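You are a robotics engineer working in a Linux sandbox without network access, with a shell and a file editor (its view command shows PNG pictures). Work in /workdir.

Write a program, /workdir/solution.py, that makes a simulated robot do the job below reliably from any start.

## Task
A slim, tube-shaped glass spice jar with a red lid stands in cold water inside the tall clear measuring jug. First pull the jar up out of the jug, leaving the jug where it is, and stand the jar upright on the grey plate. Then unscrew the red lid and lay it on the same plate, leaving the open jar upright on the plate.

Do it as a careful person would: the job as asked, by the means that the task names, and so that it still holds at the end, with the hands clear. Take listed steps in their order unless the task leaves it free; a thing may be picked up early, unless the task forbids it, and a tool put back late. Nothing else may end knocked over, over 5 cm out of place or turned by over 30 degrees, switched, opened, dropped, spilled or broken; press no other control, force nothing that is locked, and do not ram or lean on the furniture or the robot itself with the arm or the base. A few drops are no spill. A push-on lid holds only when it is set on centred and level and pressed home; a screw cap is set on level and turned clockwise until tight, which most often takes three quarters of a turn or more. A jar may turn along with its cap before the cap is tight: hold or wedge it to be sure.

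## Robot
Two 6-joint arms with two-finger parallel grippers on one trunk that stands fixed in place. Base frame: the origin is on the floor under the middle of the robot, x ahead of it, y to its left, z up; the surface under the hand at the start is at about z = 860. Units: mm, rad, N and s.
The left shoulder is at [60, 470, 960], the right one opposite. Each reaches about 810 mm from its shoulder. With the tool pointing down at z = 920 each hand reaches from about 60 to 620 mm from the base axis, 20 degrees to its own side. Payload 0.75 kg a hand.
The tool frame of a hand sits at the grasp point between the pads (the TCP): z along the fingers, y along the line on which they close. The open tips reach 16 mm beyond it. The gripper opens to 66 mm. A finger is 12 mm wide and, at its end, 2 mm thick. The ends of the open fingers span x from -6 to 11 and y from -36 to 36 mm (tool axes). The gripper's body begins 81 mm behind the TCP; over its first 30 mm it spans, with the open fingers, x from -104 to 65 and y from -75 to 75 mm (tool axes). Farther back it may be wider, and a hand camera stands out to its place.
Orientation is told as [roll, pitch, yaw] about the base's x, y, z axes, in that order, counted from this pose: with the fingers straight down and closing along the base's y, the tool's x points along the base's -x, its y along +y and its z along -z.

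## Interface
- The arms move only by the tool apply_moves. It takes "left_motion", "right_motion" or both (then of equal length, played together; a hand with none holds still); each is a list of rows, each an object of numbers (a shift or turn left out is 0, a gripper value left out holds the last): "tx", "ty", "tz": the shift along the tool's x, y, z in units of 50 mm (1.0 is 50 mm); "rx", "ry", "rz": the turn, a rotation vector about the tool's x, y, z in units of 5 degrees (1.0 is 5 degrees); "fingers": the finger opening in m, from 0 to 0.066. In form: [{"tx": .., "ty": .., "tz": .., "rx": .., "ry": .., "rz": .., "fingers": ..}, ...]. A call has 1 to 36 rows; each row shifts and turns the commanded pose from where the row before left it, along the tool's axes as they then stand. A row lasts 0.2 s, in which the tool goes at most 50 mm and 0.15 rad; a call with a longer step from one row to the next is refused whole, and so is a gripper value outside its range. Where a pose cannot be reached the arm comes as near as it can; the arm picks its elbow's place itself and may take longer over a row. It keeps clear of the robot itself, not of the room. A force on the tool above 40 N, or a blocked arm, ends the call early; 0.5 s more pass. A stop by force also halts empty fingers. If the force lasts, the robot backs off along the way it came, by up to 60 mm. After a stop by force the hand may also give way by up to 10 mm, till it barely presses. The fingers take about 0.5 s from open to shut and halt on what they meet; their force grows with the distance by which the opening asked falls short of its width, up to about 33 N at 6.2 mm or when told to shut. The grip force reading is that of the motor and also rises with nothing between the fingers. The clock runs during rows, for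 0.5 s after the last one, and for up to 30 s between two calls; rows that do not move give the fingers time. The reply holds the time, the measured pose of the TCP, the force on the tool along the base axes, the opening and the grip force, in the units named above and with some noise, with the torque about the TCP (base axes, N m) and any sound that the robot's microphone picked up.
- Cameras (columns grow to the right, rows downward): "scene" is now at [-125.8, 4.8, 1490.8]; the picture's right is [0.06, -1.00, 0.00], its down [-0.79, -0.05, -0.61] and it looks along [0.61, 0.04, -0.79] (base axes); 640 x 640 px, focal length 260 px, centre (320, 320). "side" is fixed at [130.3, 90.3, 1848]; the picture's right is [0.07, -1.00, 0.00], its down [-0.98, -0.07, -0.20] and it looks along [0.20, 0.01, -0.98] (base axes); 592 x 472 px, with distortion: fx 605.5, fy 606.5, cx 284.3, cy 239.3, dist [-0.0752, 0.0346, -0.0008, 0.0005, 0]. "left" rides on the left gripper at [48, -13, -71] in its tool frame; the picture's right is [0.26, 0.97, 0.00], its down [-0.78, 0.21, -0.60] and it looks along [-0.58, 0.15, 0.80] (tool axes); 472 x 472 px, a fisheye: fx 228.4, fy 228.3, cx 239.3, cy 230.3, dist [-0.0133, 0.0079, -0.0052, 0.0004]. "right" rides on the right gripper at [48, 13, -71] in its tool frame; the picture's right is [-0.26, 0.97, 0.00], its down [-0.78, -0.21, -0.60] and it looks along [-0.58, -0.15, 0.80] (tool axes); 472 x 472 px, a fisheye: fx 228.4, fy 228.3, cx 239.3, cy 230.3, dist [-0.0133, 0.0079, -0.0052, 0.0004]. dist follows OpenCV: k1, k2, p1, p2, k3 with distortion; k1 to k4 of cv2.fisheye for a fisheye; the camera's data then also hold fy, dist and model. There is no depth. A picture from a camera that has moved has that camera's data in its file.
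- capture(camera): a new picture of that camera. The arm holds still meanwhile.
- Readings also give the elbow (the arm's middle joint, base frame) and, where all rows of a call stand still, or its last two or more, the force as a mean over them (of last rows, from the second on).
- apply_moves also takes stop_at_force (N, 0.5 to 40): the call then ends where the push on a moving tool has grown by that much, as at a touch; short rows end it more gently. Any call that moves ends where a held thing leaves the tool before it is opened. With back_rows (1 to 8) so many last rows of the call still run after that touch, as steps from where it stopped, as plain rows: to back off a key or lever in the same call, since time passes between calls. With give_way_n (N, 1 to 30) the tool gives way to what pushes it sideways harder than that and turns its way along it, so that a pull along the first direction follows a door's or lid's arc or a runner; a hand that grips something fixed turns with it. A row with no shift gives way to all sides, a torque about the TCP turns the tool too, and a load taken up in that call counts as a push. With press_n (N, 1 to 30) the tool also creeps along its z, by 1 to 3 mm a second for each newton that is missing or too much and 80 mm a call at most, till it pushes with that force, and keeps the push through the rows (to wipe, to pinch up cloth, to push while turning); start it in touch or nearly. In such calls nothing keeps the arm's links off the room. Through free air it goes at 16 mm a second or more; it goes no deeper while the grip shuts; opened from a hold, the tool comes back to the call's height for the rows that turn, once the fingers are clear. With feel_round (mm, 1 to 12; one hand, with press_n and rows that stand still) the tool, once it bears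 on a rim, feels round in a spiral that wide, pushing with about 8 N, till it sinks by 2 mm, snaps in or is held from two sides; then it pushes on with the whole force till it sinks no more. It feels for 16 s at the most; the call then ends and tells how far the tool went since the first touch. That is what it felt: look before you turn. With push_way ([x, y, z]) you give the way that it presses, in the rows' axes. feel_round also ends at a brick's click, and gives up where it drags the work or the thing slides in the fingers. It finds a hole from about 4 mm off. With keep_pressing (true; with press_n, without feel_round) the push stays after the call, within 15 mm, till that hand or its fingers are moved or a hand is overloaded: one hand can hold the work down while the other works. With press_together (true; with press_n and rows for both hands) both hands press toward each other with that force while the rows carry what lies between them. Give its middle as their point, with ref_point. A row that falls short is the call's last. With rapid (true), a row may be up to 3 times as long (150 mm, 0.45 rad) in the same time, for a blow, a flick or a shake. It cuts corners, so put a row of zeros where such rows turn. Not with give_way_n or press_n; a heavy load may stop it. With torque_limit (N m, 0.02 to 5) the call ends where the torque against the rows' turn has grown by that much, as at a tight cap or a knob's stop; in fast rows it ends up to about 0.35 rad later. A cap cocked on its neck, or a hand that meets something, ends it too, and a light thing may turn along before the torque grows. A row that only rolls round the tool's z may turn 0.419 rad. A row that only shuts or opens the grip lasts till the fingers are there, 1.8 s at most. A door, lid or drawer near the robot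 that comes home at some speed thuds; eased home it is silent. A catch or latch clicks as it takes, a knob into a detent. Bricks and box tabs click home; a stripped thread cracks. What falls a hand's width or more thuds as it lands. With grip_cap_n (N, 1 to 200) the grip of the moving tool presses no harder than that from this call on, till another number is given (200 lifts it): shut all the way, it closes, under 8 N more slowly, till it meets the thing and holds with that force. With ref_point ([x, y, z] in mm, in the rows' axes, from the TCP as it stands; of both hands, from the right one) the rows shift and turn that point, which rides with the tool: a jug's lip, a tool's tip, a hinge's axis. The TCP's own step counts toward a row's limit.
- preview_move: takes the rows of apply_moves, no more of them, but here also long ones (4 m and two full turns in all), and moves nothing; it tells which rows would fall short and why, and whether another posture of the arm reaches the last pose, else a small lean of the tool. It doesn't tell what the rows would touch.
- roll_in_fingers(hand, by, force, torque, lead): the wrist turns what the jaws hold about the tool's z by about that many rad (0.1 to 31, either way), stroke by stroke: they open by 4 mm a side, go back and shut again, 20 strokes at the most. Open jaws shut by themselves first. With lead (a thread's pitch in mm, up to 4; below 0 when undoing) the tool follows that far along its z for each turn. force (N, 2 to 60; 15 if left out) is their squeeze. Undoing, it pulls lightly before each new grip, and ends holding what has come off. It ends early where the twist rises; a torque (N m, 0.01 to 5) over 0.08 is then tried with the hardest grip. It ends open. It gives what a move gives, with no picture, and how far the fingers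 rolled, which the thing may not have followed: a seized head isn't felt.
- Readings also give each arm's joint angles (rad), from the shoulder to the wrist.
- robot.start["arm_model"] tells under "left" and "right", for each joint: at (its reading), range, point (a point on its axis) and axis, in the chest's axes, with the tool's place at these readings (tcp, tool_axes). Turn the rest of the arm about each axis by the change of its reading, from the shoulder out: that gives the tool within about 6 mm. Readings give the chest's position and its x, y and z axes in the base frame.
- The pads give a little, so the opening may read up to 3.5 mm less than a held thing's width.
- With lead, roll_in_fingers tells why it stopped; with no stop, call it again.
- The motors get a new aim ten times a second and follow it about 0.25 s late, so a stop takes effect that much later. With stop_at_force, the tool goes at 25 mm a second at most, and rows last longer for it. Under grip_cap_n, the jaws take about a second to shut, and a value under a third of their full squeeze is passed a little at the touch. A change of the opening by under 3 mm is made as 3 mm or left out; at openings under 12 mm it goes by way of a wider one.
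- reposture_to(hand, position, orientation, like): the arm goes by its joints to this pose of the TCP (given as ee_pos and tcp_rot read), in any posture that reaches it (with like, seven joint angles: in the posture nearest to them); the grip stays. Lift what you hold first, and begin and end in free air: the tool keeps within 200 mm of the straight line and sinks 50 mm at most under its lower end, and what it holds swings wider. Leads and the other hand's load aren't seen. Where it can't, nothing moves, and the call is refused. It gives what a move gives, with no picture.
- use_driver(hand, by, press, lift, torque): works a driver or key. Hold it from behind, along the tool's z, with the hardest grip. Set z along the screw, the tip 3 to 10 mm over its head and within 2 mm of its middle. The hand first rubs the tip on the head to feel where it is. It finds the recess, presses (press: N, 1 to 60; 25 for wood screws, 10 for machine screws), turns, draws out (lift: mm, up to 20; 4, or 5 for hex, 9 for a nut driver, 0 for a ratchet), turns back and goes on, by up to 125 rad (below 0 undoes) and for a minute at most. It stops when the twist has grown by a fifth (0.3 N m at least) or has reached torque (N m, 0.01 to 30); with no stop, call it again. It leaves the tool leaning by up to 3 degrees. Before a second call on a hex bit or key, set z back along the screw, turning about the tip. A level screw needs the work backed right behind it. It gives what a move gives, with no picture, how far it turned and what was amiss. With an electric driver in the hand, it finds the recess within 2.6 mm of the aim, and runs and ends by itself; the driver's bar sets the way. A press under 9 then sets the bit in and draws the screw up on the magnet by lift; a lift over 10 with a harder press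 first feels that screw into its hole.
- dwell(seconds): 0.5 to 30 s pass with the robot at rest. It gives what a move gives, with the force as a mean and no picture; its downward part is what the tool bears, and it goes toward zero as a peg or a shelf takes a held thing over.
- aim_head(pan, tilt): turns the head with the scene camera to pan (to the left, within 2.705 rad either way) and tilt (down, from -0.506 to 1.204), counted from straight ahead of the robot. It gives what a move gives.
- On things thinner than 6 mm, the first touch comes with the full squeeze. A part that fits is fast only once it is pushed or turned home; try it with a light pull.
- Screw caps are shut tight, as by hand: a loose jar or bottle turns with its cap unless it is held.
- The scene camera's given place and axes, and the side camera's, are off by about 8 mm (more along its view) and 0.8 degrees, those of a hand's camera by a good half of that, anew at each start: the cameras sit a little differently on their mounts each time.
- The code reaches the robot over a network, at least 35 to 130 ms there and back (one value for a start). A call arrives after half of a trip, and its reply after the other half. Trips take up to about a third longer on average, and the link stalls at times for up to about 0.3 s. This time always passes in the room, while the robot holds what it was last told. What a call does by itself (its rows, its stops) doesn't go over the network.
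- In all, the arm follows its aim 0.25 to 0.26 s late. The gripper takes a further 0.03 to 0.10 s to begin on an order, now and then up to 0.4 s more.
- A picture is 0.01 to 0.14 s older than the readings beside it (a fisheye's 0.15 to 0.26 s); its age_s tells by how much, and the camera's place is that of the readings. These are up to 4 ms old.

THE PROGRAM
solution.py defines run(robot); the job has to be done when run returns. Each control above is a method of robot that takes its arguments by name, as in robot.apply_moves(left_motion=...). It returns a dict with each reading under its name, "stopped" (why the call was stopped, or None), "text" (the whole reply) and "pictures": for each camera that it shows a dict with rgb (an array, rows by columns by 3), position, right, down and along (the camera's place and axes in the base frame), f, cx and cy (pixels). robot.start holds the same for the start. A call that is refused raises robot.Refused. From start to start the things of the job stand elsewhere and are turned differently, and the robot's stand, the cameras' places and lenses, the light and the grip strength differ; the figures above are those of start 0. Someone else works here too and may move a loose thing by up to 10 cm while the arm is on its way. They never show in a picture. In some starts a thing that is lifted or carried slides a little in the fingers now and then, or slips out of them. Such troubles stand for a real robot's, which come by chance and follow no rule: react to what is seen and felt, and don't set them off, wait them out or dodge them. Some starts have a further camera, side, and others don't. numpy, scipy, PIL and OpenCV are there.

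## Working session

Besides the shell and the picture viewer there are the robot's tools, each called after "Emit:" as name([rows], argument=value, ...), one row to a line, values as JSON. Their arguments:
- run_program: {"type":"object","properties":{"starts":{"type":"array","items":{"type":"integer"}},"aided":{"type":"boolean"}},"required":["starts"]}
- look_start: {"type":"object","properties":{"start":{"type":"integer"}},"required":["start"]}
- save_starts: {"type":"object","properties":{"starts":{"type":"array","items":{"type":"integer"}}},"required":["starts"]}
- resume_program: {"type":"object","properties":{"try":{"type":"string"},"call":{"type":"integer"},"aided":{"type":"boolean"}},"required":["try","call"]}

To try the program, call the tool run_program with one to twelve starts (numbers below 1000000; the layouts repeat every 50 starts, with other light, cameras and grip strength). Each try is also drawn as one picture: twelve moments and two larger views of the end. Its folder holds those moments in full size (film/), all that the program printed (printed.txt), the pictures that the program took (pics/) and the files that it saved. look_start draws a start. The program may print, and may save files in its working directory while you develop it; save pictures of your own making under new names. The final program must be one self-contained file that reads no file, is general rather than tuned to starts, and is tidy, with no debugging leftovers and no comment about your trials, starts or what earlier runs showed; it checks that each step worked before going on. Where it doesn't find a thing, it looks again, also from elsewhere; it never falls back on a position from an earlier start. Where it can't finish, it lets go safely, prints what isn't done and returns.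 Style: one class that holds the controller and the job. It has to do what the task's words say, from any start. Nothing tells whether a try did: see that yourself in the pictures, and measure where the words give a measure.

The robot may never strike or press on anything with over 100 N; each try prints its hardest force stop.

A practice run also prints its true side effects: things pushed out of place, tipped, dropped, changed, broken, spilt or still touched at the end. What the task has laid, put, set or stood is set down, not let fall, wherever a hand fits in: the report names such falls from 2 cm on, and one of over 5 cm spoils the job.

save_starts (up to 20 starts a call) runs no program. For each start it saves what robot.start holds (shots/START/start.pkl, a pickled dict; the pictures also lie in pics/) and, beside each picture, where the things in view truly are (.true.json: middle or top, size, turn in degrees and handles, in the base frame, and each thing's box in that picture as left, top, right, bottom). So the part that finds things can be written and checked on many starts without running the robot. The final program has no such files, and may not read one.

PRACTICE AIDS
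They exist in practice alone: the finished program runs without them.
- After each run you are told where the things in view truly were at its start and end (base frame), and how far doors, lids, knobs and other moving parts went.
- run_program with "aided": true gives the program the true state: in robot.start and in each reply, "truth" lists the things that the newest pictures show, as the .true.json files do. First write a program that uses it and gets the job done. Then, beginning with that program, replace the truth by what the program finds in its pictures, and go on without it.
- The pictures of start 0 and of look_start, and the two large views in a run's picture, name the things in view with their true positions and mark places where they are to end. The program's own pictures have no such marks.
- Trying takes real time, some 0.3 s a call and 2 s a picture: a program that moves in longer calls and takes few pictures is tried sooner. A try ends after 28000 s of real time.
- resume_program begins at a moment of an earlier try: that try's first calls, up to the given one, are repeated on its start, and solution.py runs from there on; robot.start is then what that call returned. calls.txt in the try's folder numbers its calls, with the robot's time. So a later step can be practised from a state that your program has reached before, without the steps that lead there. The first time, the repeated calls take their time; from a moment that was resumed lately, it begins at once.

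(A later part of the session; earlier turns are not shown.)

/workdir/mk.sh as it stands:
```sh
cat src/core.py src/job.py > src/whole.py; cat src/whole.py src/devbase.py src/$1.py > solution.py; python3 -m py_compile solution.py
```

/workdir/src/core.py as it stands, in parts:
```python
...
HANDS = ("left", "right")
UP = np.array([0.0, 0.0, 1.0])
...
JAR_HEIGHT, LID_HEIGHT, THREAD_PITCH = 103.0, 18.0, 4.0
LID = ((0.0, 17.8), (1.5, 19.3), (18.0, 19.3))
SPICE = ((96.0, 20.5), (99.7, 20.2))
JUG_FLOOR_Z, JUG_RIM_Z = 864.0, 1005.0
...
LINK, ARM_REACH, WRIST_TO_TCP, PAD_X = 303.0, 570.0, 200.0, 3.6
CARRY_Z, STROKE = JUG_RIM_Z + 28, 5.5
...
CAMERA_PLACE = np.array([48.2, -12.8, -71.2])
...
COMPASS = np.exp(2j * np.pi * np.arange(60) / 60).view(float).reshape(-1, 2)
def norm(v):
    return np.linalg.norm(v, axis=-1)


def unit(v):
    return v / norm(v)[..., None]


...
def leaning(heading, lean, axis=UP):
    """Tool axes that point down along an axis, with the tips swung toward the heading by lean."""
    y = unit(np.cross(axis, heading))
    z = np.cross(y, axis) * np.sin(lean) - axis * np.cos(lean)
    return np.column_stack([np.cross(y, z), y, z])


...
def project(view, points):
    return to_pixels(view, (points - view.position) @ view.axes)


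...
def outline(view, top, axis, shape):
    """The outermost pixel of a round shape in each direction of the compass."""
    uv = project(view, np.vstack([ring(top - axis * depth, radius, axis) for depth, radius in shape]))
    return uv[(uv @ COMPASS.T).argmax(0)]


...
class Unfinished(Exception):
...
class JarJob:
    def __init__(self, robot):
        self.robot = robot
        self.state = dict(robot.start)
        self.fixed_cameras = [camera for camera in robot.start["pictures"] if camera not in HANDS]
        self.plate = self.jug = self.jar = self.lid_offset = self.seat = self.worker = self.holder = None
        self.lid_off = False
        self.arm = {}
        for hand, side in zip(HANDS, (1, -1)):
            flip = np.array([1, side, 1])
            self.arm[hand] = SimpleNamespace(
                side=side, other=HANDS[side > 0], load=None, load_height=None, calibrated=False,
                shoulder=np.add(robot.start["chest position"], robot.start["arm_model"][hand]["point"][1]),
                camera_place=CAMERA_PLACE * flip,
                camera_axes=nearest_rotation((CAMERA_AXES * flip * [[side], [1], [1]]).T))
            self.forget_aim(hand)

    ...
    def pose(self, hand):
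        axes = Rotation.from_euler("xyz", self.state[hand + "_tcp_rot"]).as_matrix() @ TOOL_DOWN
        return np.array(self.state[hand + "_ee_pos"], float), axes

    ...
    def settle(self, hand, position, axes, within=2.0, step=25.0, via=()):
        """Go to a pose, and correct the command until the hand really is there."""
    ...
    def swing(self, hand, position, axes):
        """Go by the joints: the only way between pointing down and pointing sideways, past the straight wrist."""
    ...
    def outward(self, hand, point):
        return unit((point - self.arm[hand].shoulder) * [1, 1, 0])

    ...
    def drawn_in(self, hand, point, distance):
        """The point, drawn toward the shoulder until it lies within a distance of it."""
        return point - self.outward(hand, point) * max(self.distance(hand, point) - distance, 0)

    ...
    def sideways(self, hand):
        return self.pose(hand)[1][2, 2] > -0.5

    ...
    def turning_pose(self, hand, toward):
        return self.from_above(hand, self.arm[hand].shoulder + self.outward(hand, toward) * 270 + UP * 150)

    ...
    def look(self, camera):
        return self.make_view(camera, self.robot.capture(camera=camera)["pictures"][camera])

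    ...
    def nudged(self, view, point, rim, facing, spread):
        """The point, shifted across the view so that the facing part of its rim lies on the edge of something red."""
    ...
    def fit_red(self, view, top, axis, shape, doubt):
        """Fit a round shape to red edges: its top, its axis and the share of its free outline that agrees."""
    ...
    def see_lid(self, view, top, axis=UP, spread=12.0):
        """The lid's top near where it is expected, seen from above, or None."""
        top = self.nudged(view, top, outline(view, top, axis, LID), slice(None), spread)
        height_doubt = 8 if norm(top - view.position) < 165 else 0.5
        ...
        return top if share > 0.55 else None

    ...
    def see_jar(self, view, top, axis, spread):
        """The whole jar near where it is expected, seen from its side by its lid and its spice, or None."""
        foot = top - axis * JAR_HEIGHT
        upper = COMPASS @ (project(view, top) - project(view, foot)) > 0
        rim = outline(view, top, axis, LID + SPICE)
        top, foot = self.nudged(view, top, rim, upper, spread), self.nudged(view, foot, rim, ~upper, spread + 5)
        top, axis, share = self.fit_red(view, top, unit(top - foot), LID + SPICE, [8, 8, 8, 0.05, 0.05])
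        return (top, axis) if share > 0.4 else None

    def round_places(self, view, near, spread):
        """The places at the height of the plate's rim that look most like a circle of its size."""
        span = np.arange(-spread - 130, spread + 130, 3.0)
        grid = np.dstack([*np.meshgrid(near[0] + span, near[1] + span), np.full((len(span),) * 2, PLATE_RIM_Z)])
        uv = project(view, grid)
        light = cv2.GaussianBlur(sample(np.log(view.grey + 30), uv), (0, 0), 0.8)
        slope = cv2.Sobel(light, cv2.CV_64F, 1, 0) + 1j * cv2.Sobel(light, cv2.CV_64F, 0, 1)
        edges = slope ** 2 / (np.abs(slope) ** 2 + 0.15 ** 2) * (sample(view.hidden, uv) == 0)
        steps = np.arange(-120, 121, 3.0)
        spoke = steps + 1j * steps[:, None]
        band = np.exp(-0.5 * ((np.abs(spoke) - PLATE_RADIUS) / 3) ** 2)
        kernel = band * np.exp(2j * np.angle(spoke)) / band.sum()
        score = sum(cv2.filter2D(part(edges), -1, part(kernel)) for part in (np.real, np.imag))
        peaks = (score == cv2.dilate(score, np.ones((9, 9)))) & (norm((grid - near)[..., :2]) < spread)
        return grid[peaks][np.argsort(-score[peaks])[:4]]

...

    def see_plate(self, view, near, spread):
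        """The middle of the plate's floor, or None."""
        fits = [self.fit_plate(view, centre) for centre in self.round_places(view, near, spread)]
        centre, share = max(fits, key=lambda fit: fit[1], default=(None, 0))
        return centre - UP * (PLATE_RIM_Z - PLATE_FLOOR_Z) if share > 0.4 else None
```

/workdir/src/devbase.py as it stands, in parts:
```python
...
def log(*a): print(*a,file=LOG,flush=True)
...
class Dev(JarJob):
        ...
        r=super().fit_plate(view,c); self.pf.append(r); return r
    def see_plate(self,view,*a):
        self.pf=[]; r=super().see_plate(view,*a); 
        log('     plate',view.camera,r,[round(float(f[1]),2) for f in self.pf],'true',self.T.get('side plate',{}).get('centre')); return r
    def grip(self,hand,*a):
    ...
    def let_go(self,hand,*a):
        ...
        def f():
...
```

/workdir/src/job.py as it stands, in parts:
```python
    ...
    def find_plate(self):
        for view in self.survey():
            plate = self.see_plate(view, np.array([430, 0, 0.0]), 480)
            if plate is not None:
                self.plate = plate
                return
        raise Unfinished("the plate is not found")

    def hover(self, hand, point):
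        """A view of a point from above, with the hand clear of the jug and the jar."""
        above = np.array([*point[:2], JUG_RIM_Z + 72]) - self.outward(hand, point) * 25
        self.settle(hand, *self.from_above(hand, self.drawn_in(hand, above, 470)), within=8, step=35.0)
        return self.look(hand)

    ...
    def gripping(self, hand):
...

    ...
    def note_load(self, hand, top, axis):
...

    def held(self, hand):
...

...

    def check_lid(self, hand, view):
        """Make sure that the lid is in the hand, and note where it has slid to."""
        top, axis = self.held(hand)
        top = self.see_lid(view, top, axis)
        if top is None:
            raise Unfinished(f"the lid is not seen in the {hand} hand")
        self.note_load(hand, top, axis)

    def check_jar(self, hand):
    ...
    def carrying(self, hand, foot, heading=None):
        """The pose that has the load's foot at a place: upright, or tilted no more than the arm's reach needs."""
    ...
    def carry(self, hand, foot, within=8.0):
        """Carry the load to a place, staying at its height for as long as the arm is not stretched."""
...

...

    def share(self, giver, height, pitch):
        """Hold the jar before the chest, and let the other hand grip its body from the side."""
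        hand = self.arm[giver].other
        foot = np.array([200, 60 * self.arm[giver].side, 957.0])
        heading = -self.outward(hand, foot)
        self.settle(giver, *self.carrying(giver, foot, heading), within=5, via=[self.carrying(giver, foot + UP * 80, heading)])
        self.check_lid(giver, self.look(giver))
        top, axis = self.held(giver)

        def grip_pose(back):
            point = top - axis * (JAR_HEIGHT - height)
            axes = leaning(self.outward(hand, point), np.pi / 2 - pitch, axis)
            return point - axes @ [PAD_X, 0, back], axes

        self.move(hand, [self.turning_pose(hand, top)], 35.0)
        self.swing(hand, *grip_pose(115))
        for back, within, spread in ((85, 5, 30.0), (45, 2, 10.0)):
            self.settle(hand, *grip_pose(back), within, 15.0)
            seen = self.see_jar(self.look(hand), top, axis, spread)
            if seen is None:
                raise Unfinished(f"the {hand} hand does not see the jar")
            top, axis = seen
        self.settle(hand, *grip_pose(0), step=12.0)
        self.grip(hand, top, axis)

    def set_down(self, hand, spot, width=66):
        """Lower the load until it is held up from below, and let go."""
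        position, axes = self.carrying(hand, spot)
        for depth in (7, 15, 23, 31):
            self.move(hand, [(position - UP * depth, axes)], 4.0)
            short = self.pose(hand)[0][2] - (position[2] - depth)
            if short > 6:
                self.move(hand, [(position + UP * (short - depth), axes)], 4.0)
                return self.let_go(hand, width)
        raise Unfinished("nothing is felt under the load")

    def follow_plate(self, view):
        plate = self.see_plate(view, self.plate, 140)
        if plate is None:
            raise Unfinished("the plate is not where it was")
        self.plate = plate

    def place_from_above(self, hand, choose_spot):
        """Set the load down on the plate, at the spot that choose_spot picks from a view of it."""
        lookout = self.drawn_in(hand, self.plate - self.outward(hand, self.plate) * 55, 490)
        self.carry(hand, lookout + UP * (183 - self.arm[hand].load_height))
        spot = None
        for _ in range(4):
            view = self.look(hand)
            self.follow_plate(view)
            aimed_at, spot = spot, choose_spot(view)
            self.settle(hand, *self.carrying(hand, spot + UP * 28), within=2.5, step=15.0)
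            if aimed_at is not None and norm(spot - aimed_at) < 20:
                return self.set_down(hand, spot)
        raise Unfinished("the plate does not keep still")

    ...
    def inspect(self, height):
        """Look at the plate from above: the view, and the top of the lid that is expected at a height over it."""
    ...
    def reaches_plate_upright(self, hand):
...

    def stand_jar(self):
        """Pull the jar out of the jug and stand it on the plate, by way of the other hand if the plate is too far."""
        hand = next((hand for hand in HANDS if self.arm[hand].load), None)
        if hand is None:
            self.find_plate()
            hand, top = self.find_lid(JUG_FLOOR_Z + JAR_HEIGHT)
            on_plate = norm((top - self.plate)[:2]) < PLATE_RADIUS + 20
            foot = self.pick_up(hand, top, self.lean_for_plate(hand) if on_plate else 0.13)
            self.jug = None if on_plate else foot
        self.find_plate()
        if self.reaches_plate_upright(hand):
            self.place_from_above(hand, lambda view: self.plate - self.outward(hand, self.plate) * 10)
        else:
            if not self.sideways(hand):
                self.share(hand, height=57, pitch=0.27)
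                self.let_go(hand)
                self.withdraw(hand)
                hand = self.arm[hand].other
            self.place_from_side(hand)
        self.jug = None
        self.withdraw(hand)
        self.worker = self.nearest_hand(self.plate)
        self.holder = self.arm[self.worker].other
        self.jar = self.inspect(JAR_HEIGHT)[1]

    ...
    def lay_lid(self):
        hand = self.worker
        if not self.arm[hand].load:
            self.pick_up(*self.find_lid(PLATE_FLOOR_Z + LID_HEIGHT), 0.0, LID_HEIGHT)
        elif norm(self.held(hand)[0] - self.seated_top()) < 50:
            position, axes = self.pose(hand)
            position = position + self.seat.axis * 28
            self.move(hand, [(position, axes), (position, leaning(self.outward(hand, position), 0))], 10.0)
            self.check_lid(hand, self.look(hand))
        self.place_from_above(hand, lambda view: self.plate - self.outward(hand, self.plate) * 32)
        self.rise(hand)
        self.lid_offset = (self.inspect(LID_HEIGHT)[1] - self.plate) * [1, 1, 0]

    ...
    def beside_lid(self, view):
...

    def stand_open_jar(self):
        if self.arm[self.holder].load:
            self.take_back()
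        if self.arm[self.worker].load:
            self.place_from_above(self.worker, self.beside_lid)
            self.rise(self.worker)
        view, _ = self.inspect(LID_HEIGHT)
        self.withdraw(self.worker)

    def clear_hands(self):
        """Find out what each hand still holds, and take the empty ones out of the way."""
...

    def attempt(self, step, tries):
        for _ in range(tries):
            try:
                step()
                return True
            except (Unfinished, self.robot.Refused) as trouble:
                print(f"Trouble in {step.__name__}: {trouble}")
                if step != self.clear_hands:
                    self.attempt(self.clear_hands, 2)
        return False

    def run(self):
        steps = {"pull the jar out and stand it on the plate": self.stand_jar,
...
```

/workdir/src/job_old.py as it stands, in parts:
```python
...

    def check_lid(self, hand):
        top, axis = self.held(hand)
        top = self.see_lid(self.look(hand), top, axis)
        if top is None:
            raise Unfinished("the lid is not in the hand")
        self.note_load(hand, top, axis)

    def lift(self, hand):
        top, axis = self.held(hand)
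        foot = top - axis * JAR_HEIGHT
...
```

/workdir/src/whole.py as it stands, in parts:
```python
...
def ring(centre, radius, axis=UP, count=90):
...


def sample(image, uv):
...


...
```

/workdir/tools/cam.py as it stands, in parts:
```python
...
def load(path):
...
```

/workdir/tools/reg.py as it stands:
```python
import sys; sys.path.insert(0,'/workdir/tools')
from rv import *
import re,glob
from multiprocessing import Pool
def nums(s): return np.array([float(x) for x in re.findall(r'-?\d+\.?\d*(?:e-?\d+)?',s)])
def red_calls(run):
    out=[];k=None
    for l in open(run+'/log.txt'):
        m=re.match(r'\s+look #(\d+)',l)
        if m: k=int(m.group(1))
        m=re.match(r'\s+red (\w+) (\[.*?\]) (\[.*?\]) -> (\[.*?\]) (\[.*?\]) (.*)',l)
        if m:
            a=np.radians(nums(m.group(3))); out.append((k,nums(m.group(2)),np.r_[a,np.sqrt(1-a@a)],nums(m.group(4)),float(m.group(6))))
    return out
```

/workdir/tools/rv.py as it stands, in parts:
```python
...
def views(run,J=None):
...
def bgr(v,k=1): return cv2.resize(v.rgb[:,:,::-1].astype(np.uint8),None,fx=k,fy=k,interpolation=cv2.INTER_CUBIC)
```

```bash
cd /workdir; python3 - <<'E'
import re
c=open('src/core.py').read(); j=open('src/job.py').read()
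def rep(s,a,b):
    assert s.count(a)==1,(s.count(a),a); return s.replace(a,b)
c=rep(c,'''        foot = top - axis * JAR_HEIGHT
        upper = COMPASS @ (project(view, top) - project(view, foot)) > 0
        rim = outline(view, top, axis, LID + SPICE)
        top, foot = self.nudged(view, top, rim, upper, spread), self.nudged(view, foot, rim, ~upper, spread + 5)
        top, axis, share = self.fit_red(view, top, unit(top - foot), LID + SPICE, [8, 8, 8, 0.05, 0.05])
''','''        for reach in (spread, 6.0):
            foot = top - axis * JAR_HEIGHT
            upper = COMPASS @ (project(view, top) - project(view, foot)) > 0
            rim = outline(view, top, axis, LID + SPICE)
            top, foot = self.nudged(view, top, rim, upper, reach), self.nudged(view, foot, rim, ~upper, reach + 5)
            scale, axis = np.clip(JAR_HEIGHT / norm(top - foot), 0.85, 1.15), unit(top - foot)
            top = view.position + (top - view.position) * scale
        top, axis, share = self.fit_red(view, top, axis, LID + SPICE, [8, 8, 8, 0.05, 0.05])
''')
c=rep(c,'''    def see_plate(self, view, near, spread):
        """The middle of the plate's floor, or None."""''','''    def see_plate(self, view, near, spread=140, least_share=0.3):
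        """The middle of the plate's floor, or None."""''')
c=rep(c,"if share > 0.4 else None\n\n    def round","if share > 0.4 else None\n\n    def round")
c=rep(c,"PLATE_FLOOR_Z) if share > 0.4 else None","PLATE_FLOOR_Z) if share > least_share else None")
j=rep(j,"self.see_plate(view, np.array([430, 0, 0.0]), 480)","self.see_plate(view, np.array([430, 0, 0.0]), spread=480, least_share=0.45)")
j=j.replace("self.plate, 140)","self.plate)").replace("plate, 140)","plate)")
j=rep(j,'''    def check_lid(self, hand, view):
        """Make sure that the lid is in the hand, and note where it has slid to."""
        top, axis = self.held(hand)
        top = self.see_lid(view, top, axis)
        if top is None:
            raise Unfinished(f"the lid is not seen in the {hand} hand")
        self.note_load(hand, top, axis)
''','''    def check_lid(self, hand):
        """Make sure that the lid is in the hand, and note where it has slid to."""
        if not self.gripping(hand):
            raise Unfinished(f"the {hand} hand has lost its load")
        top, axis = self.held(hand)
        top = self.see_lid(self.look(hand), top, axis)
        if top is not None:
            self.note_load(hand, top, axis)
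''')
j=re.sub(r"check_lid\((\w+), self.look\(\w+\)\)",r"check_lid(\1)",j)
a=j.index("    def share(self"); b=j.index("    def follow_plate")
j=j[:a]+'''    def share(self, giver, height, pitch):
        """Hold the jar before the chest, and let the other hand grip its body from the side."""
        def grip_pose(back):
            point = top - axis * (JAR_HEIGHT - height)
            axes = leaning(self.outward(hand, point), np.pi / 2 - pitch, axis)
            return point - axes @ [PAD_X, 0, back], axes

        hand = self.arm[giver].other
        foot = np.array([200, 60 * self.arm[giver].side, 957.0])
        top, axis, heading = foot + UP * JAR_HEIGHT, UP, -self.outward(hand, foot)
        self.move(giver, [self.carrying(giver, foot + UP * 80 - heading * 110, heading)])
        self.move(hand, [self.turning_pose(hand, top)], 35.0)
        self.swing(hand, *grip_pose(115))
        self.settle(giver, *self.carrying(giver, foot, heading), within=5)
        self.check_lid(giver)
        top, axis = self.held(giver)
        for back, within, spread in ((85, 5, 40.0), (45, 2, 10.0)):
            self.settle(hand, *grip_pose(back), within, 15.0)
            seen = self.see_jar(self.look(hand), top, axis, spread)
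            if seen is None:
                raise Unfinished(f"the {hand} hand does not see the jar")
            top, axis = seen
        self.settle(hand, *grip_pose(0), step=12.0)
        self.grip(hand, top, axis)

    def set_down(self, hand, spot, width=66):
        """Lower the load in small steps until it is held up from below, and let go."""
        position, axes = self.carrying(hand, spot)
        pushes = []
        for depth in range(-15, 37, 3):
            self.move(hand, [(position - UP * depth, axes)], 3.5)
            short = self.pose(hand)[0][2] - (position[2] - depth)
            pushes.append(self.state[hand + "_contact_force"][2])
            if short > 7 or (short > 3 and pushes[-1] - min(pushes) > 14):
                self.move(hand, [(position + UP * (short - depth), axes)], 3.5)
                return self.let_go(hand, width)
        raise Unfinished("nothing is felt under the load")

'''+j[b:]
j=rep(j,'''    def place_from_above(self, hand, choose_spot):
        """Set the load down on the plate, at the spot that choose_spot picks from a view of it."""
        lookout = self.drawn_in(hand, self.plate - self.outward(hand, self.plate) * 55, 490)
        self.carry(hand, lookout + UP * (183 - self.arm[hand].load_height))
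''','''    def lookout(self, hand):
        """The place for the load's foot from which the hand's camera sees the plate past the load."""
        for back in range(130, -20, -10):
            foot = self.plate - self.outward(hand, self.plate) * back + UP * (183 - self.arm[hand].load_height)
            position, axes = self.carrying(hand, foot)
            way = axes.T @ (self.plate - position) - CAMERA_PLACE
            if way[0] > -0.22 * way[2]:
                break
        return foot

    def place_from_above(self, hand, choose_spot):
        """Set the load down on the plate, at the spot that choose_spot picks from a view of it."""
        self.carry(hand, self.lookout(hand))
''')
open('src/core.py','w').write(c); open('src/job.py','w').write(j)
d=open('src/devbase.py').read()
d=rep(d,"    def see_plate(self,view,*a):\n        self.pf=[]; r=super().see_plate(view,*a); ","""    def set_down(self,hand,spot,*a):
        self.sd=[]; z=self.carrying(hand,spot)[0][2]
        try: super().set_down(hand,spot,*a)
        finally:
            log('   down',hand,' '.join(f'{c-z:.0f}/{p-z:.1f}/{f:.0f}' for c,p,f in self.sd[:-1] )); self.sd=None
    def move(self,hand,path,*a):
        super().move(hand,path,*a)
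        if getattr(self,'sd',None) is not None: self.sd.append((path[-1][0][2],self.pose(hand)[0][2],self.state[hand+'_contact_force'][2]))
    def see_plate(self,view,*a,**k):
        self.pf=[]; r=super().see_plate(view,*a,**k); """)
open('src/devbase.py','w').write(d)
E
sh mk.sh full
cat > /tmp/t.py <<'E'
import sys; sys.path[:0]=['/workdir/tools','/workdir/src']
from reg import *
def one(s):
    run=f'runs/013_start{s}'; V=views(run); out=[]
    for k,top,axis,res,share in red_calls(run):
        v=V[k]
        if v.camera in HANDS and v.j.sideways(v.camera):
            j=v.j; other=j.arm[v.camera].other
            if j.arm[v.camera].load: t,a=j.held(v.camera); sp=10
            else: t,a=j.held(other); sp=40
            got=[]; f=j.fit_red
            def g(*x): r=f(*x); got.append(r); return r
            j.fit_red=g
            j.see_jar(v,t,a,sp); r=got[-1]
            out.append(f"{s} #{k} sp{sp} old {res} {share:.2f} new {np.round(r[0],1)} {np.round(np.degrees(r[1][:2]),1)} {r[2]:.2f}  from {np.round(t)}")
    return out
with Pool(2) as p:
    for o in p.map(one,(7,2,39,21,23,26,9,5)): print('\n'.join(o))
E
python3 /tmp/t.py
```

```text
7 #10 sp40 old [ 179.2   63.4 1054.7] 1.00 new [ 179.1   63.2 1054.7] [-6.5  3.2] 1.00  from [ 200.   59. 1056.]
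7 #11 sp40 old [ 179.3   63.  1056.5] 1.00 new [ 179.2   62.8 1056.5] [-6.6  1.7] 0.95  from [ 200.   59. 1056.]
7 #12 sp10 old [ 299.1 -103.2 1014.2] 0.88 new [ 298.9 -103.2 1014. ] [-0.2  0.2] 0.92  from [ 300. -104. 1015.]
7 #22 sp40 old [ 193.2  -68.3 1054.3] 0.82 new [ 193.2  -67.9 1054.2] [-1.9  1.4] 0.83  from [ 198.  -62. 1061.]
7 #23 sp40 old [ 196.1  -70.3 1056.9] 0.75 new [ 196.   -69.4 1054.8] [ 1.9 -3.9] 0.80  from [ 198.  -63. 1061.]
2 #10 sp40 old [ 180.4   67.2 1055.1] 0.92 new [ 180.3   67.  1055. ] [-3.6  1.7] 0.90  from [ 200.   59. 1056.]
2 #11 sp40 old [ 182.4   66.2 1056.2] 0.97 new [ 182.3   66.1 1056.2] [-3.2  0.4] 0.95  from [ 200.   59. 1056.]
2 #12 sp10 old [ 326.5    6.5 1019.8] 0.90 new [ 326.4    6.4 1019.7] [1.4 2.2] 0.88  from [ 326.    5. 1020.]
2 #22 sp40 old [ 172.5   70.4 1058.6] 0.92 new [ 172.6   70.  1058.6] [-2.6  3. ] 0.93  from [ 201.   62. 1058.]
2 #23 sp40 old [ 174.7   66.7 1059.6] 0.77 new [ 174.5   66.3 1059.5] [-3.3  0.4] 0.80  from [ 201.   62. 1058.]
39 #10 sp40 old [ 204.7   58.6 1037.7] 0.95 new [ 204.6   58.5 1037.7] [1.1 4.2] 0.95  from [ 200.   59. 1054.]
39 #11 sp40 old [ 204.8   57.8 1039.3] 0.97 new [ 204.8   58.  1039.4] [0.6 3.9] 0.97  from [ 200.   59. 1053.]
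39 #12 sp10 old [ 264.1 -264.6 1012.4] 0.85 new [ 264.2 -264.7 1012.4] [1.1 0.8] 0.85  from [ 262. -266. 1009.]
39 #22 sp40 old [ 198.2  -58.1 1049.9] 0.47 new [ 193.7  -43.  1038.6] [-2.8  3.9] 0.83  from [ 200.  -61. 1044.]
39 #23 sp40 old [ 195.5  -51.3 1051.4] 0.45 new [ 192.   -43.8 1040.2] [-4.1  3.9] 0.78  from [ 200.  -61. 1045.]
21 #10 sp40 old [ 194.9   55.6 1058.6] 0.97 new [ 194.8   55.5 1058.6] [-4.3 -1.8] 0.93  from [ 200.   59. 1060.]
21 #11 sp40 old [ 193.9   54.3 1056.8] 0.93 new [ 193.9   54.5 1056.8] [-4.3 -2.3] 0.92  from [ 200.   59. 1059.]
21 #12 sp10 old [ 232.4 -177.2 1022.2] 0.92 new [ 232.4 -177.3 1022.3] [0.9 1.8] 0.90  from [ 231. -179. 1023.]
21 #22 sp40 old [ 237.6  -58.7 1054.7] 0.88 new [ 237.8  -58.9 1055.1] [ 4.1 -1.7] 0.90  from [ 201.  -61. 1059.]
21 #23 sp40 old [ 236.5  -60.2 1056.4] 0.82 new [ 236.6  -60.3 1056.4] [ 5.5 -1.3] 0.80  from [ 202.  -62. 1058.]
23 #10 sp40 old [ 198.4   69.7 1042.2] 1.00 new [ 198.4   69.7 1042.2] [-0.4  4.5] 1.00  from [ 199.   60. 1059.]
23 #11 sp40 old [ 198.2   68.7 1043.4] 1.00 new [ 198.2   68.8 1043.4] [-1.   3.2] 1.00  from [ 199.   60. 1059.]
23 #12 sp10 old [ 410.  -108.9 1012.4] 0.70 new [ 411.4 -108.2 1012.9] [1.8 1.8] 0.88  from [ 409. -110. 1012.]
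23 #22 sp40 old [ 161.9  -68.8 1062.9] 0.96 new [ 160.5  -69.4 1062.8] [-7.4 -1.9] 0.94  from [ 200.  -62. 1058.]
23 #23 sp40 old [ 163.   -69.4 1065.7] 0.82 new [ 162.9  -69.1 1065.4] [-6.1 -2.7] 0.80  from [ 200.  -62. 1057.]
26 #18 sp40 old [ 193.4   62.2 1064.8] 0.98 new [ 193.4   61.6 1064.8] [-2.3  2.7] 0.98  from [ 201.   62. 1061.]
26 #19 sp40 old [ 194.    61.3 1064.8] 0.83 new [ 194.    61.3 1064.9] [-1.9  3. ] 0.85  from [ 201.   61. 1061.]
9 #10 sp40 old [ 214.7   52.1 1061.7] 1.00 new [ 214.6   52.  1061.7] [5.7 0.2] 1.00  from [ 199.   60. 1058.]
9 #11 sp40 old [ 213.8   54.2 1063.5] 0.95 new [ 213.7   54.1 1063.4] [5.7 1.3] 0.97  from [ 199.   60. 1058.]
9 #12 sp10 old [ 314.3  -25.7 1016.3] 0.85 new [ 314.3  -25.7 1016.3] [0.8 0.5] 0.83  from [ 314.  -28. 1015.]
9 #22 sp40 old [ 190.   -69.1 1051. ] 0.75 new [ 190.   -68.4 1050.8] [-0.4 -1.3] 0.75  from [ 201.  -63. 1062.]
9 #23 sp40 old [ 189.5  -65.9 1050.5] 0.80 new [ 189.1  -65.3 1050.2] [-2.9  3.1] 0.78  from [ 201.  -63. 1062.]
5 #10 sp40 old [ 189.5   53.6 1060.1] 1.00 new [ 189.4   53.4 1060. ] [-2.6  0.2] 1.00  from [ 199.   60. 1059.]
5 #11 sp40 old [ 188.8   52.5 1059.4] 0.98 new [ 188.9   52.6 1059.4] [-2.8 -0.5] 0.98  from [ 199.   60. 1059.]
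5 #12 sp10 old [ 293.1 -188.  1007.5] 0.85 new [ 293.1 -188.  1007.5] [-0.4  0.4] 0.85  from [ 294. -188. 1009.]
5 #22 sp40 old [ 206.8  -66.7 1042.2] 0.80 new [ 206.4  -66.2 1042.1] [ 0.2 -3.2] 0.83  from [ 199.  -60. 1056.]
5 #23 sp40 old [ 206.4  -65.4 1043.5] 0.87 new [ 206.4  -65.4 1043.6] [ 0.5 -2.8] 0.85  from [ 199.  -60. 1056.]
```

```bash
cd /workdir; sed -i 's/(85, 5, 40.0)/(85, 5, 50.0)/' src/job.py; sh mk.sh full; cat > /tmp/t.py <<'E'
import sys; sys.path[:0]=['/workdir/tools','/workdir/src']
from rv import *
ims=[]
for s in (7,39,21,23,26,5):
    v=views(f'runs/013_start{s}')[-1]; j=v.j
    P=j.see_plate(v,np.array(v.T['side plate']['centre'])); off=P-v.T['side plate']['centre']; off[2]=0
    c=np.array(v.T['saffron jar']['centre'])+off
    im=bgr(v,3); uv=project(v,c)*3
    top=np.r_[c[:2],P[2]+101.5]
    for u in project(v,ring(top,17.5,count=12))*3+1: cv2.circle(im,tuple(u.astype(int).tolist()),1,(0,255,0),-1)
    x,y=uv.astype(int); ims.append(im[y-200:y+200,x-200:x+200])
cv2.imwrite('out/m.png',np.vstack([np.hstack(ims[:3]),np.hstack(ims[3:])]))
E
python3 /tmp/t.py
```

```text
(no output)
```

View /workdir/out/m.png

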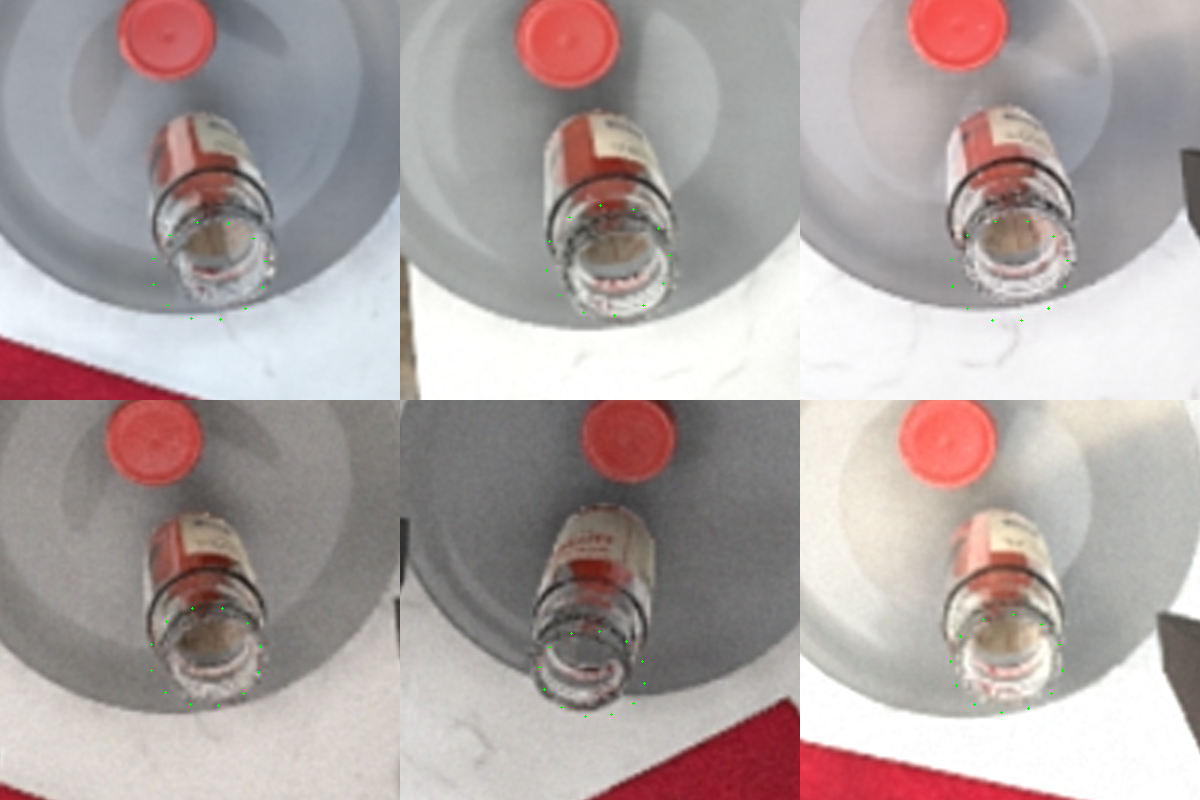

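```bash
cd /workdir; cat > /tmp/t.py <<'E'
import sys; sys.path[:0]=['/workdir/tools','/workdir/src']
from reg import *
def mouth(view,top,th):
    span=np.arange(-12,12.1,2.0)
    shifts=np.stack(np.meshgrid(span,span,0),-1).reshape(-1,1,1,3)
    rings=np.array([ring(top,radius,count=36) for radius in range(12,21)])
    light=sample(np.log(view.grey+30),project(view,rings+shifts))
    return (np.ptp(light,axis=1)>th).mean(1).max()
def one(s):
    V=views(f'runs/013_start{s}'); v=V[-1]; j=v.j; out=[]
    P=j.see_plate(v,np.array(v.T['side plate']['centre'])); off=P-v.T['side plate']['centre']; off[2]=0
    c=np.array(v.T['saffron jar']['centre'])+off; top=np.r_[c[:2],P[2]+101.5]
    w=[x for x in V if x.tag.startswith('lay_lid')][-1]
    return s,[(th,round(mouth(v,top,th),2),round(mouth(w,top,th),2)) for th in(0.06,0.1,0.15,0.2)]
with Pool(2) as p:
    for o in p.map(one,(7,39,21,23,26,5)): print(str(o).replace('np.float64',''))
E
python3 /tmp/t.py
```

```text
(7, [(0.06, (1.0), (0.53)), (0.1, (1.0), (0.42)), (0.15, (0.94), (0.36)), (0.2, (0.83), (0.33))])
(39, [(0.06, (1.0), (0.39)), (0.1, (1.0), (0.36)), (0.15, (1.0), (0.36)), (0.2, (0.94), (0.31))])
(21, [(0.06, (1.0), (0.39)), (0.1, (1.0), (0.36)), (0.15, (1.0), (0.33)), (0.2, (0.97), (0.33))])
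(23, [(0.06, (1.0), (0.5)), (0.1, (1.0), (0.36)), (0.15, (1.0), (0.33)), (0.2, (0.92), (0.33))])
(26, [(0.06, (1.0), (0.47)), (0.1, (1.0), (0.42)), (0.15, (1.0), (0.36)), (0.2, (0.94), (0.36))])
(5, [(0.06, (1.0), (0.39)), (0.1, (1.0), (0.36)), (0.15, (0.97), (0.33)), (0.2, (0.86), (0.31))])
```

```bash
cd /workdir; python3 - <<'E'
c=open('src/core.py').read(); j=open('src/job.py').read()
def rep(s,a,b):
    assert s.count(a)==1,(s.count(a),a); return s.replace(a,b)
c=rep(c,'''    def round_places(self''','''    def sees_mouth(self, view, top):
        """Whether the open jar's mouth, a ring of glints, shows near where it is expected."""
        span = np.arange(-16, 17, 2.0)
        shifts = np.stack(np.meshgrid(span, span, 0), -1).reshape(-1, 1, 1, 3)
        rings = np.array([ring(top, radius, count=36) for radius in range(12, 21)])
        light = sample(np.log(view.grey + 30), project(view, rings + shifts))
        return np.mean(np.ptp(light, axis=1) > 0.1, axis=1).max() > 0.7

    def round_places(self''')
c=rep(c,"        self.lid_off = False\n","        self.lid_off, self.failures = False, 0\n")
j=rep(j,'''        view, _ = self.inspect(LID_HEIGHT)
''','''        view, _ = self.inspect(LID_HEIGHT)
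        if not self.sees_mouth(view, self.beside_lid(view) + UP * JAR_HEIGHT):
            raise Unfinished("the open jar is not seen standing on the plate")
''')
j=rep(j,'''        above = np.array([*point[:2], JUG_RIM_Z + 72]) - self.outward(hand, point) * 25
''','''        above = np.array([*point[:2], JUG_RIM_Z + 72 + 15 * self.failures]) - self.outward(hand, point) * 25
''')
j=rep(j,'''        self.carry(hand, self.lookout(hand))
''','''        self.carry(hand, self.lookout(hand))
''')
j=rep(j,'''    def lookout(self, hand):''','''    def find_plate_anew(self, hand):
        """After a failed try, draw the load back out of the cameras' way and search for the plate."""
        if self.failures:
            self.carry(hand, self.drawn_in(hand, np.array([*self.foot(hand)[:2], CARRY_Z]), 330))
            self.find_plate()

    def lookout(self, hand):''')
j=rep(j,'''        self.find_plate()
        if self.reaches_plate_upright(hand):''','''        self.find_plate_anew(hand)
        if self.reaches_plate_upright(hand):''')
j=rep(j,'''        self.place_from_above(hand, lambda view: self.plate - self.outward(hand, self.plate) * 32)''','''        self.find_plate_anew(hand)
        self.place_from_above(hand, lambda view: self.plate - self.outward(hand, self.plate) * 32)''')
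j=rep(j,'''            self.place_from_above(self.worker, self.beside_lid)''','''            self.find_plate_anew(self.worker)
            self.place_from_above(self.worker, self.beside_lid)''')
j=rep(j,'''    def attempt(self, step, tries):
        for _ in range(tries):
            try:
                step()
                return True
            except (Unfinished, self.robot.Refused) as trouble:
                print(f"Trouble in {step.__name__}: {trouble}")
                if step != self.clear_hands:
                    self.attempt(self.clear_hands, 2)
        return False
''','''    def attempt(self, step, tries):
        for failures in range(tries):
            self.failures = failures
            try:
                step()
                return True
            except (Unfinished, self.robot.Refused) as trouble:
                print(f"Trouble in {step.__name__}: {trouble}")
                if step != self.clear_hands:
                    self.attempt(self.clear_hands, 2)
        return False
''')
open('src/core.py','w').write(c); open('src/job.py','w').write(j)
E
sh mk.sh full; cat > tools/brief.sh <<'E'
for d in runs/$1_start*; do echo "== $d $(tail -1 $d/log.txt | cut -c1-60) | $(tail -1 $d/printed.txt | cut -c1-100)"; grep -h "UNFIN\|STOP\|KEY\|MOVED" $d/log.txt | cut -c1-${2:-200}; done
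E
```

```text
(no output)
```

Emit:
run_program(starts=[2,9,39,21,17,35,28,14], aided=true)

```text
start 2: the program ran to its end; ended at 281 s after 159 calls; force stops 0; side effects: none; picture: runs/015_start2/film.png
truly, at the start (base frame, mm): saffron jar middle [490.0, 214.0, 914.0], turned -90.0 degrees; side plate middle [459.0, 11.0, 870.0], turned 11.0 degrees; lid middle [490.0, 214.0, 958.0], turned -90.0 degrees; measuring jug middle [505.0, 214.0, 932.0], turned 0.0 degrees; linen drawer middle [563.0, -570.0, 742.0], slid to 0.0 (shut 0.0, open 340.0); spatula middle [730.0, -435.0, 864.0], turned -8.0 degrees; dish of chopped pistachios middle [700.0, 250.0, 875.0], turned -90.0 degrees; teaspoon middle [740.0, -495.0, 867.0], turned -5.0 degrees; utensil drawer middle [563.0, 110.0, 742.0], slid to 0.0 (shut 0.0, open 340.0); nankhatai round middle [700.0, -755.0, 873.0], turned 10.0 degrees; pestle middle [680.0, 514.0, 879.0], turned -82.0 degrees
truly, at the end (base frame, mm): saffron jar middle [483.0, 27.0, 916.0], turned 173.0 degrees; side plate middle [460.0, 8.0, 870.0], turned 14.0 degrees; measuring jug middle [505.0, 214.0, 932.0], turned 0.0 degrees; lid middle [440.0, -17.0, 875.0], turned 6.0 degrees
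truly, parts that move: linen drawer slides from 0 (shut) to 340 (open) mm: 0 at the start, 0 to 0 on the way, 0 at the end; utensil drawer slides from 0 (shut) to 340 (open) mm: 0 at the start, 0 to 0 on the way, 0 at the end
Done: the open jar and its lid are on the plate.

start 9: the program ran to its end; ended at 256 s after 149 calls; force stops 0; side effects: none; picture: runs/015_start9/film.png
truly, at the start (base frame, mm): saffron jar middle [396.0, 150.0, 914.0], turned -90.0 degrees; side plate middle [456.0, -32.0, 870.0], turned 178.0 degrees; lid middle [396.0, 150.0, 958.0], turned -90.0 degrees; measuring jug middle [411.0, 150.0, 932.0], turned 0.0 degrees; pestle middle [586.0, 450.0, 879.0], turned -82.0 degrees; dish of chopped pistachios middle [650.0, 250.0, 875.0], turned -90.0 degrees; utensil drawer middle [513.0, 110.0, 742.0], slid to 0.0 (shut 0.0, open 340.0)
truly, at the end (base frame, mm): saffron jar middle [462.0, -11.0, 916.0], turned -176.0 degrees; side plate middle [456.0, -32.0, 870.0], turned 178.0 degrees; measuring jug middle [411.0, 150.0, 932.0], turned 0.0 degrees; pestle middle [586.0, 450.0, 879.0], turned -82.0 degrees; lid middle [434.0, -55.0, 875.0], turned 25.0 degrees
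truly, parts that move: utensil drawer slides from 0 (shut) to 340 (open) mm: 0 at the start, 0 to 0 on the way, 0 at the end
Done: the open jar and its lid are on the plate.

start 39: the program ran to its end; ended at 297 s after 171 calls; force stops 0; side effects: none; picture: runs/015_start39/film.png
truly, at the start (base frame, mm): saffron jar middle [440.0, 44.0, 914.0], turned -90.0 degrees; side plate middle [402.0, -346.0, 870.0], turned 10.0 degrees; lid middle [440.0, 44.0, 958.0], turned -90.0 degrees; measuring jug middle [455.0, 44.0, 932.0], turned 0.0 degrees
truly, at the end (base frame, mm): saffron jar middle [424.0, -341.0, 916.0], turned 161.0 degrees; side plate middle [403.0, -346.0, 870.0], turned 10.0 degrees; lid middle [373.0, -358.0, 875.0], turned -9.0 degrees; measuring jug middle [455.0, 44.0, 932.0], turned 0.0 degrees; pestle middle [630.0, 344.0, 879.0], turned -82.0 degrees
truly, parts that move: utensil drawer slides from 0 (shut) to 340 (open) mm: 0 at the start, 0 to 0 on the way, 0 at the end; linen drawer slides from 0 (shut) to 340 (open) mm: 0 at the start, 0 to 0 on the way, 0 at the end
Done: the open jar and its lid are on the plate.

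start 21: the program ran to its end; ended at 241 s after 144 calls; force stops 0; side effects: none; picture: runs/015_start21/film.png
truly, at the start (base frame, mm): saffron jar middle [390.0, 82.0, 914.0], turned -90.0 degrees; side plate middle [328.0, -228.0, 870.0], turned 75.0 degrees; lid middle [390.0, 82.0, 958.0], turned -90.0 degrees; measuring jug middle [405.0, 82.0, 932.0], turned 0.0 degrees; utensil drawer middle [463.0, 110.0, 742.0], slid to 0.0 (shut 0.0, open 340.0); dish of chopped pistachios middle [600.0, 250.0, 875.0], turned -90.0 degrees
truly, at the end (base frame, mm): saffron jar middle [355.0, -209.0, 916.0], turned 174.0 degrees; side plate middle [328.0, -228.0, 870.0], turned 75.0 degrees; lid middle [306.0, -249.0, 875.0], turned 9.0 degrees; measuring jug middle [405.0, 82.0, 932.0], turned 0.0 degrees; pestle middle [580.0, 382.0, 879.0], turned -82.0 degrees; dish of chopped pistachios middle [600.0, 250.0, 875.0], turned -90.0 degrees
truly, parts that move: utensil drawer slides from 0 (shut) to 340 (open) mm: 0 at the start, 0 to 0 on the way, 0 at the end; linen drawer slides from 0 (shut) to 340 (open) mm: 0 at the start, 0 to 0 on the way, 0 at the end
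Done: the open jar and its lid are on the plate.

start 17: the program ran to its end; ended at 267 s after 153 calls; force stops 0; side effects: none; picture: runs/015_start17/film.png
truly, at the start (base frame, mm): saffron jar middle [490.0, 250.0, 914.0], turned -90.0 degrees; side plate middle [457.0, -13.0, 870.0], turned -44.0 degrees; lid middle [490.0, 250.0, 958.0], turned -90.0 degrees; measuring jug middle [505.0, 250.0, 932.0], turned 0.0 degrees; dish of chopped pistachios middle [700.0, 300.0, 875.0], turned -90.0 degrees; pestle middle [680.0, 550.0, 879.0], turned -82.0 degrees
truly, at the end (base frame, mm): saffron jar middle [475.0, 10.0, 916.0], turned 165.0 degrees; side plate middle [457.0, -13.0, 870.0], turned -44.0 degrees; measuring jug middle [505.0, 250.0, 932.0], turned 0.0 degrees; lid middle [436.0, -36.0, 875.0], turned -4.0 degrees
truly, parts that move: utensil drawer slides from 0 (shut) to 340 (open) mm: 0 at the start, 0 to 0 on the way, 0 at the end
Done: the open jar and its lid are on the plate.

start 35: the program ran to its end; ended at 264 s after 156 calls; force stops 0; side effects: none; picture: runs/015_start35/film.png
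truly, at the start (base frame, mm): saffron jar middle [390.0, 101.0, 914.0], turned -90.0 degrees; side plate middle [365.0, -250.0, 870.0], turned 98.0 degrees; lid middle [390.0, 101.0, 958.0], turned -90.0 degrees; measuring jug middle [405.0, 101.0, 932.0], turned 0.0 degrees; utensil drawer middle [463.0, 110.0, 742.0], slid to 0.0 (shut 0.0, open 340.0); dish of chopped pistachios middle [600.0, 250.0, 875.0], turned -90.0 degrees; pinch bowl middle [663.0, 39.0, 881.0], turned -90.0 degrees
truly, at the end (base frame, mm): saffron jar middle [393.0, -241.0, 916.0], turned 173.0 degrees; side plate middle [365.0, -250.0, 870.0], turned 98.0 degrees; lid middle [340.0, -270.0, 875.0], turned 7.0 degrees; measuring jug middle [405.0, 101.0, 932.0], turned 0.0 degrees; pestle middle [580.0, 401.0, 879.0], turned -82.0 degrees; dish of chopped pistachios middle [600.0, 250.0, 875.0], turned -90.0 degrees
truly, parts that move: utensil drawer slides from 0 (shut) to 340 (open) mm: 0 at the start, 0 to 0 on the way, 0 at the end; linen drawer slides from 0 (shut) to 340 (open) mm: 0 at the start, 0 to 0 on the way, 0 at the end
Done: the open jar and its lid are on the plate.

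start 28: the program ran to its end; ended at 251 s after 143 calls; force stops 0; side effects: none; picture: runs/015_start28/film.png
truly, at the start (base frame, mm): saffron jar middle [440.0, 255.0, 914.0], turned -90.0 degrees; side plate middle [404.0, 40.0, 870.0], turned -11.0 degrees; lid middle [440.0, 255.0, 958.0], turned -90.0 degrees; measuring jug middle [455.0, 255.0, 932.0], turned 0.0 degrees; linen drawer middle [513.0, -520.0, 742.0], slid to 0.0 (shut 0.0, open 340.0); spatula middle [680.0, -385.0, 864.0], turned -8.0 degrees; teaspoon middle [690.0, -445.0, 867.0], turned -5.0 degrees; nankhatai round middle [650.0, -705.0, 873.0], turned 10.0 degrees; dish of chopped pistachios middle [650.0, 300.0, 875.0], turned -90.0 degrees; pestle middle [630.0, 555.0, 879.0], turned -82.0 degrees
truly, at the end (base frame, mm): saffron jar middle [419.0, 18.0, 916.0], turned -106.0 degrees; side plate middle [404.0, 40.0, 870.0], turned -11.0 degrees; measuring jug middle [455.0, 255.0, 932.0], turned 0.0 degrees; lid middle [384.0, 66.0, 875.0], turned 15.0 degrees
truly, parts that move: linen drawer slides from 0 (shut) to 340 (open) mm: 0 at the start, 0 to 0 on the way, 0 at the end; utensil drawer slides from 0 (shut) to 340 (open) mm: 0 at the start, 0 to 0 on the way, 0 at the end
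Done: the open jar and its lid are on the plate.

start 14: the program ran to its end; ended at 277 s after 157 calls; force stops 0; side effects: none; picture: runs/015_start14/film.png
truly, at the start (base frame, mm): saffron jar middle [490.0, 260.0, 914.0], turned -90.0 degrees; side plate middle [460.0, -139.0, 870.0], turned 96.0 degrees; lid middle [490.0, 260.0, 958.0], turned -90.0 degrees; measuring jug middle [505.0, 260.0, 932.0], turned 0.0 degrees; linen drawer middle [563.0, -520.0, 742.0], slid to 0.0 (shut 0.0, open 340.0); spatula middle [730.0, -385.0, 864.0], turned -8.0 degrees; teaspoon middle [740.0, -445.0, 867.0], turned -5.0 degrees; nankhatai round middle [700.0, -705.0, 873.0], turned 10.0 degrees
truly, at the end (base frame, mm): saffron jar middle [477.0, -122.0, 916.0], turned 157.0 degrees; side plate middle [460.0, -139.0, 870.0], turned 96.0 degrees; measuring jug middle [505.0, 260.0, 932.0], turned 0.0 degrees; lid middle [436.0, -160.0, 875.0], turned -12.0 degrees
truly, parts that move: linen drawer slides from 0 (shut) to 340 (open) mm: 0 at the start, 0 to 0 on the way, 0 at the end; utensil drawer slides from 0 (shut) to 340 (open) mm: 0 at the start, 0 to 0 on the way, 0 at the end
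Done: the open jar and its lid are on the plate.
```

```bash
cd /workdir; sh tools/brief.sh 015; grep -h "down " runs/015_start*/log.txt | cut -c1-230
```

```text
== runs/015_start14 == MARK end call 157 t 276.9 | Done: the open jar and its lid are on the plate.
== runs/015_start17 == MARK end call 153 t 267.4 | Done: the open jar and its lid are on the plate.
== runs/015_start2 == MARK end call 159 t 280.5 | Done: the open jar and its lid are on the plate.
   MOVED side plate [459.0, 11.0, 870.0] [460.0, 8.0, 870.0] 14.0
== runs/015_start21 == MARK end call 144 t 240.6 | Done: the open jar and its lid are on the plate.
== runs/015_start28 == MARK end call 143 t 250.4 | Done: the open jar and its lid are on the plate.
== runs/015_start35 == MARK end call 156 t 263.8 | Done: the open jar and its lid are on the plate.
== runs/015_start39 == MARK end call 171 t 296.8 | Done: the open jar and its lid are on the plate.
== runs/015_start9 == MARK end call 149 t 255.5 | Done: the open jar and its lid are on the plate.
   down right 15/16.4/4 12/12.9/4 9/10.2/5 6/9.0/5 3/6.3/5 0/2.8/6 -3/0.8/6 -6/-1.5/6 -9/-1.6/7
   down right 15/14.9/6 12/11.6/6 9/8.5/5 6/6.0/6 3/2.5/6 0/2.0/12 -3/1.9/17 -6/1.9/19
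   down right 15/10.8/-5 12/10.8/1 9/9.2/4 6/5.8/5 3/1.2/5 0/0.5/14 -3/0.4/14
   down right 15/18.2/4 12/15.8/6 9/12.8/5 6/10.5/5 3/7.4/5 0/4.5/5 -3/0.9/5 -6/-0.5/4 -9/-0.9/6
   down right 15/11.8/-4 12/11.7/4 9/8.8/6 6/7.2/5 3/4.3/6 0/1.2/12 -3/1.2/16
   down right 15/19.6/7 12/16.4/6 9/13.5/6 6/10.9/6 3/7.5/7 0/4.7/5 -3/2.0/10 -6/2.0/14
   down right 15/17.3/5 12/14.4/4 9/12.8/4 6/9.8/4 3/7.3/5 0/6.4/5 -3/3.9/4 -6/0.7/5 -9/-1.2/6
   down right 15/9.8/-2 12/8.8/1 9/8.2/6 6/5.2/5 3/2.6/9 0/1.9/12 -3/1.6/13
   down right 15/18.4/6 12/16.9/6 9/14.3/6 6/10.5/5 3/7.2/5 0/4.9/7 -3/3.2/7 -6/3.2/10
   down right 15/19.7/8 12/17.1/7 9/14.2/8 6/13.6/11
   down right 15/15.2/6 12/12.2/6 9/9.6/7 6/6.5/6 3/3.7/6 0/0.1/7 -3/0.0/15 -6/-0.3/19 -9/-0.5/28
   down right 15/15.2/5 12/11.7/5 9/9.2/6 6/5.2/5 3/2.6/5 0/2.3/14 -3/2.2/20
   down left 15/15.3/5 12/9.7/5 9/6.3/5 6/1.4/6 3/0.3/11 0/0.1/15 -3/-0.0/16 -6/-0.0/16 -9/-0.1/19
   down left 15/17.3/6 12/13.1/6 9/10.5/6 6/8.3/6 3/5.7/6 0/2.9/4 -3/1.1/7 -6/1.0/11 -9/0.8/15
   down left 15/15.7/2 12/14.1/5 9/11.4/5 6/9.0/5 3/5.6/6 0/2.3/10 -3/1.4/14 -6/1.3/16
   down right 15/16.5/6 12/13.7/8 9/11.1/7 6/8.9/8 3/5.5/8 0/4.6/10 -3/4.3/11
   down right 15/14.5/7 12/11.6/7 9/9.4/7 6/5.9/6 3/2.7/7 0/0.9/12 -3/0.5/19 -6/0.1/25
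   down right 15/13.5/2 12/11.1/6 9/7.8/6 6/5.1/6 3/2.6/8 0/2.2/14 -3/1.9/18
   down right 15/19.7/8 12/18.2/8 9/14.7/8 6/12.3/7 3/8.8/8 0/5.0/8 -3/2.9/8 -6/-1.1/8 -9/-3.1/8 -12/-5.2/7 -15/-8.5/6 -18/-11.2/12 -21/-11.1/14
   down right 15/15.0/6 12/12.9/7 9/9.7/7 6/6.8/6 3/3.6/6 0/0.7/8 -3/0.2/17 -6/-0.4/19 -9/-1.0/25
   down right 15/14.8/6 12/11.4/6 9/8.0/5 6/5.8/6 3/2.6/6 0/0.9/11 -3/0.2/15 -6/-0.2/18 -9/-0.4/21
   down right 15/16.9/4 12/14.2/5 9/11.8/4 6/8.6/4 3/6.9/5 0/6.9/7 -3/6.9/8
   down right 15/11.9/-4 12/10.9/2 9/9.1/6 6/6.6/5 3/3.8/6 0/2.0/13 -3/1.9/16
   down right 15/15.7/5 12/12.0/5 9/9.4/4 6/7.1/5 3/3.8/10 0/3.8/13 -3/3.7/13 -6/3.6/15
```

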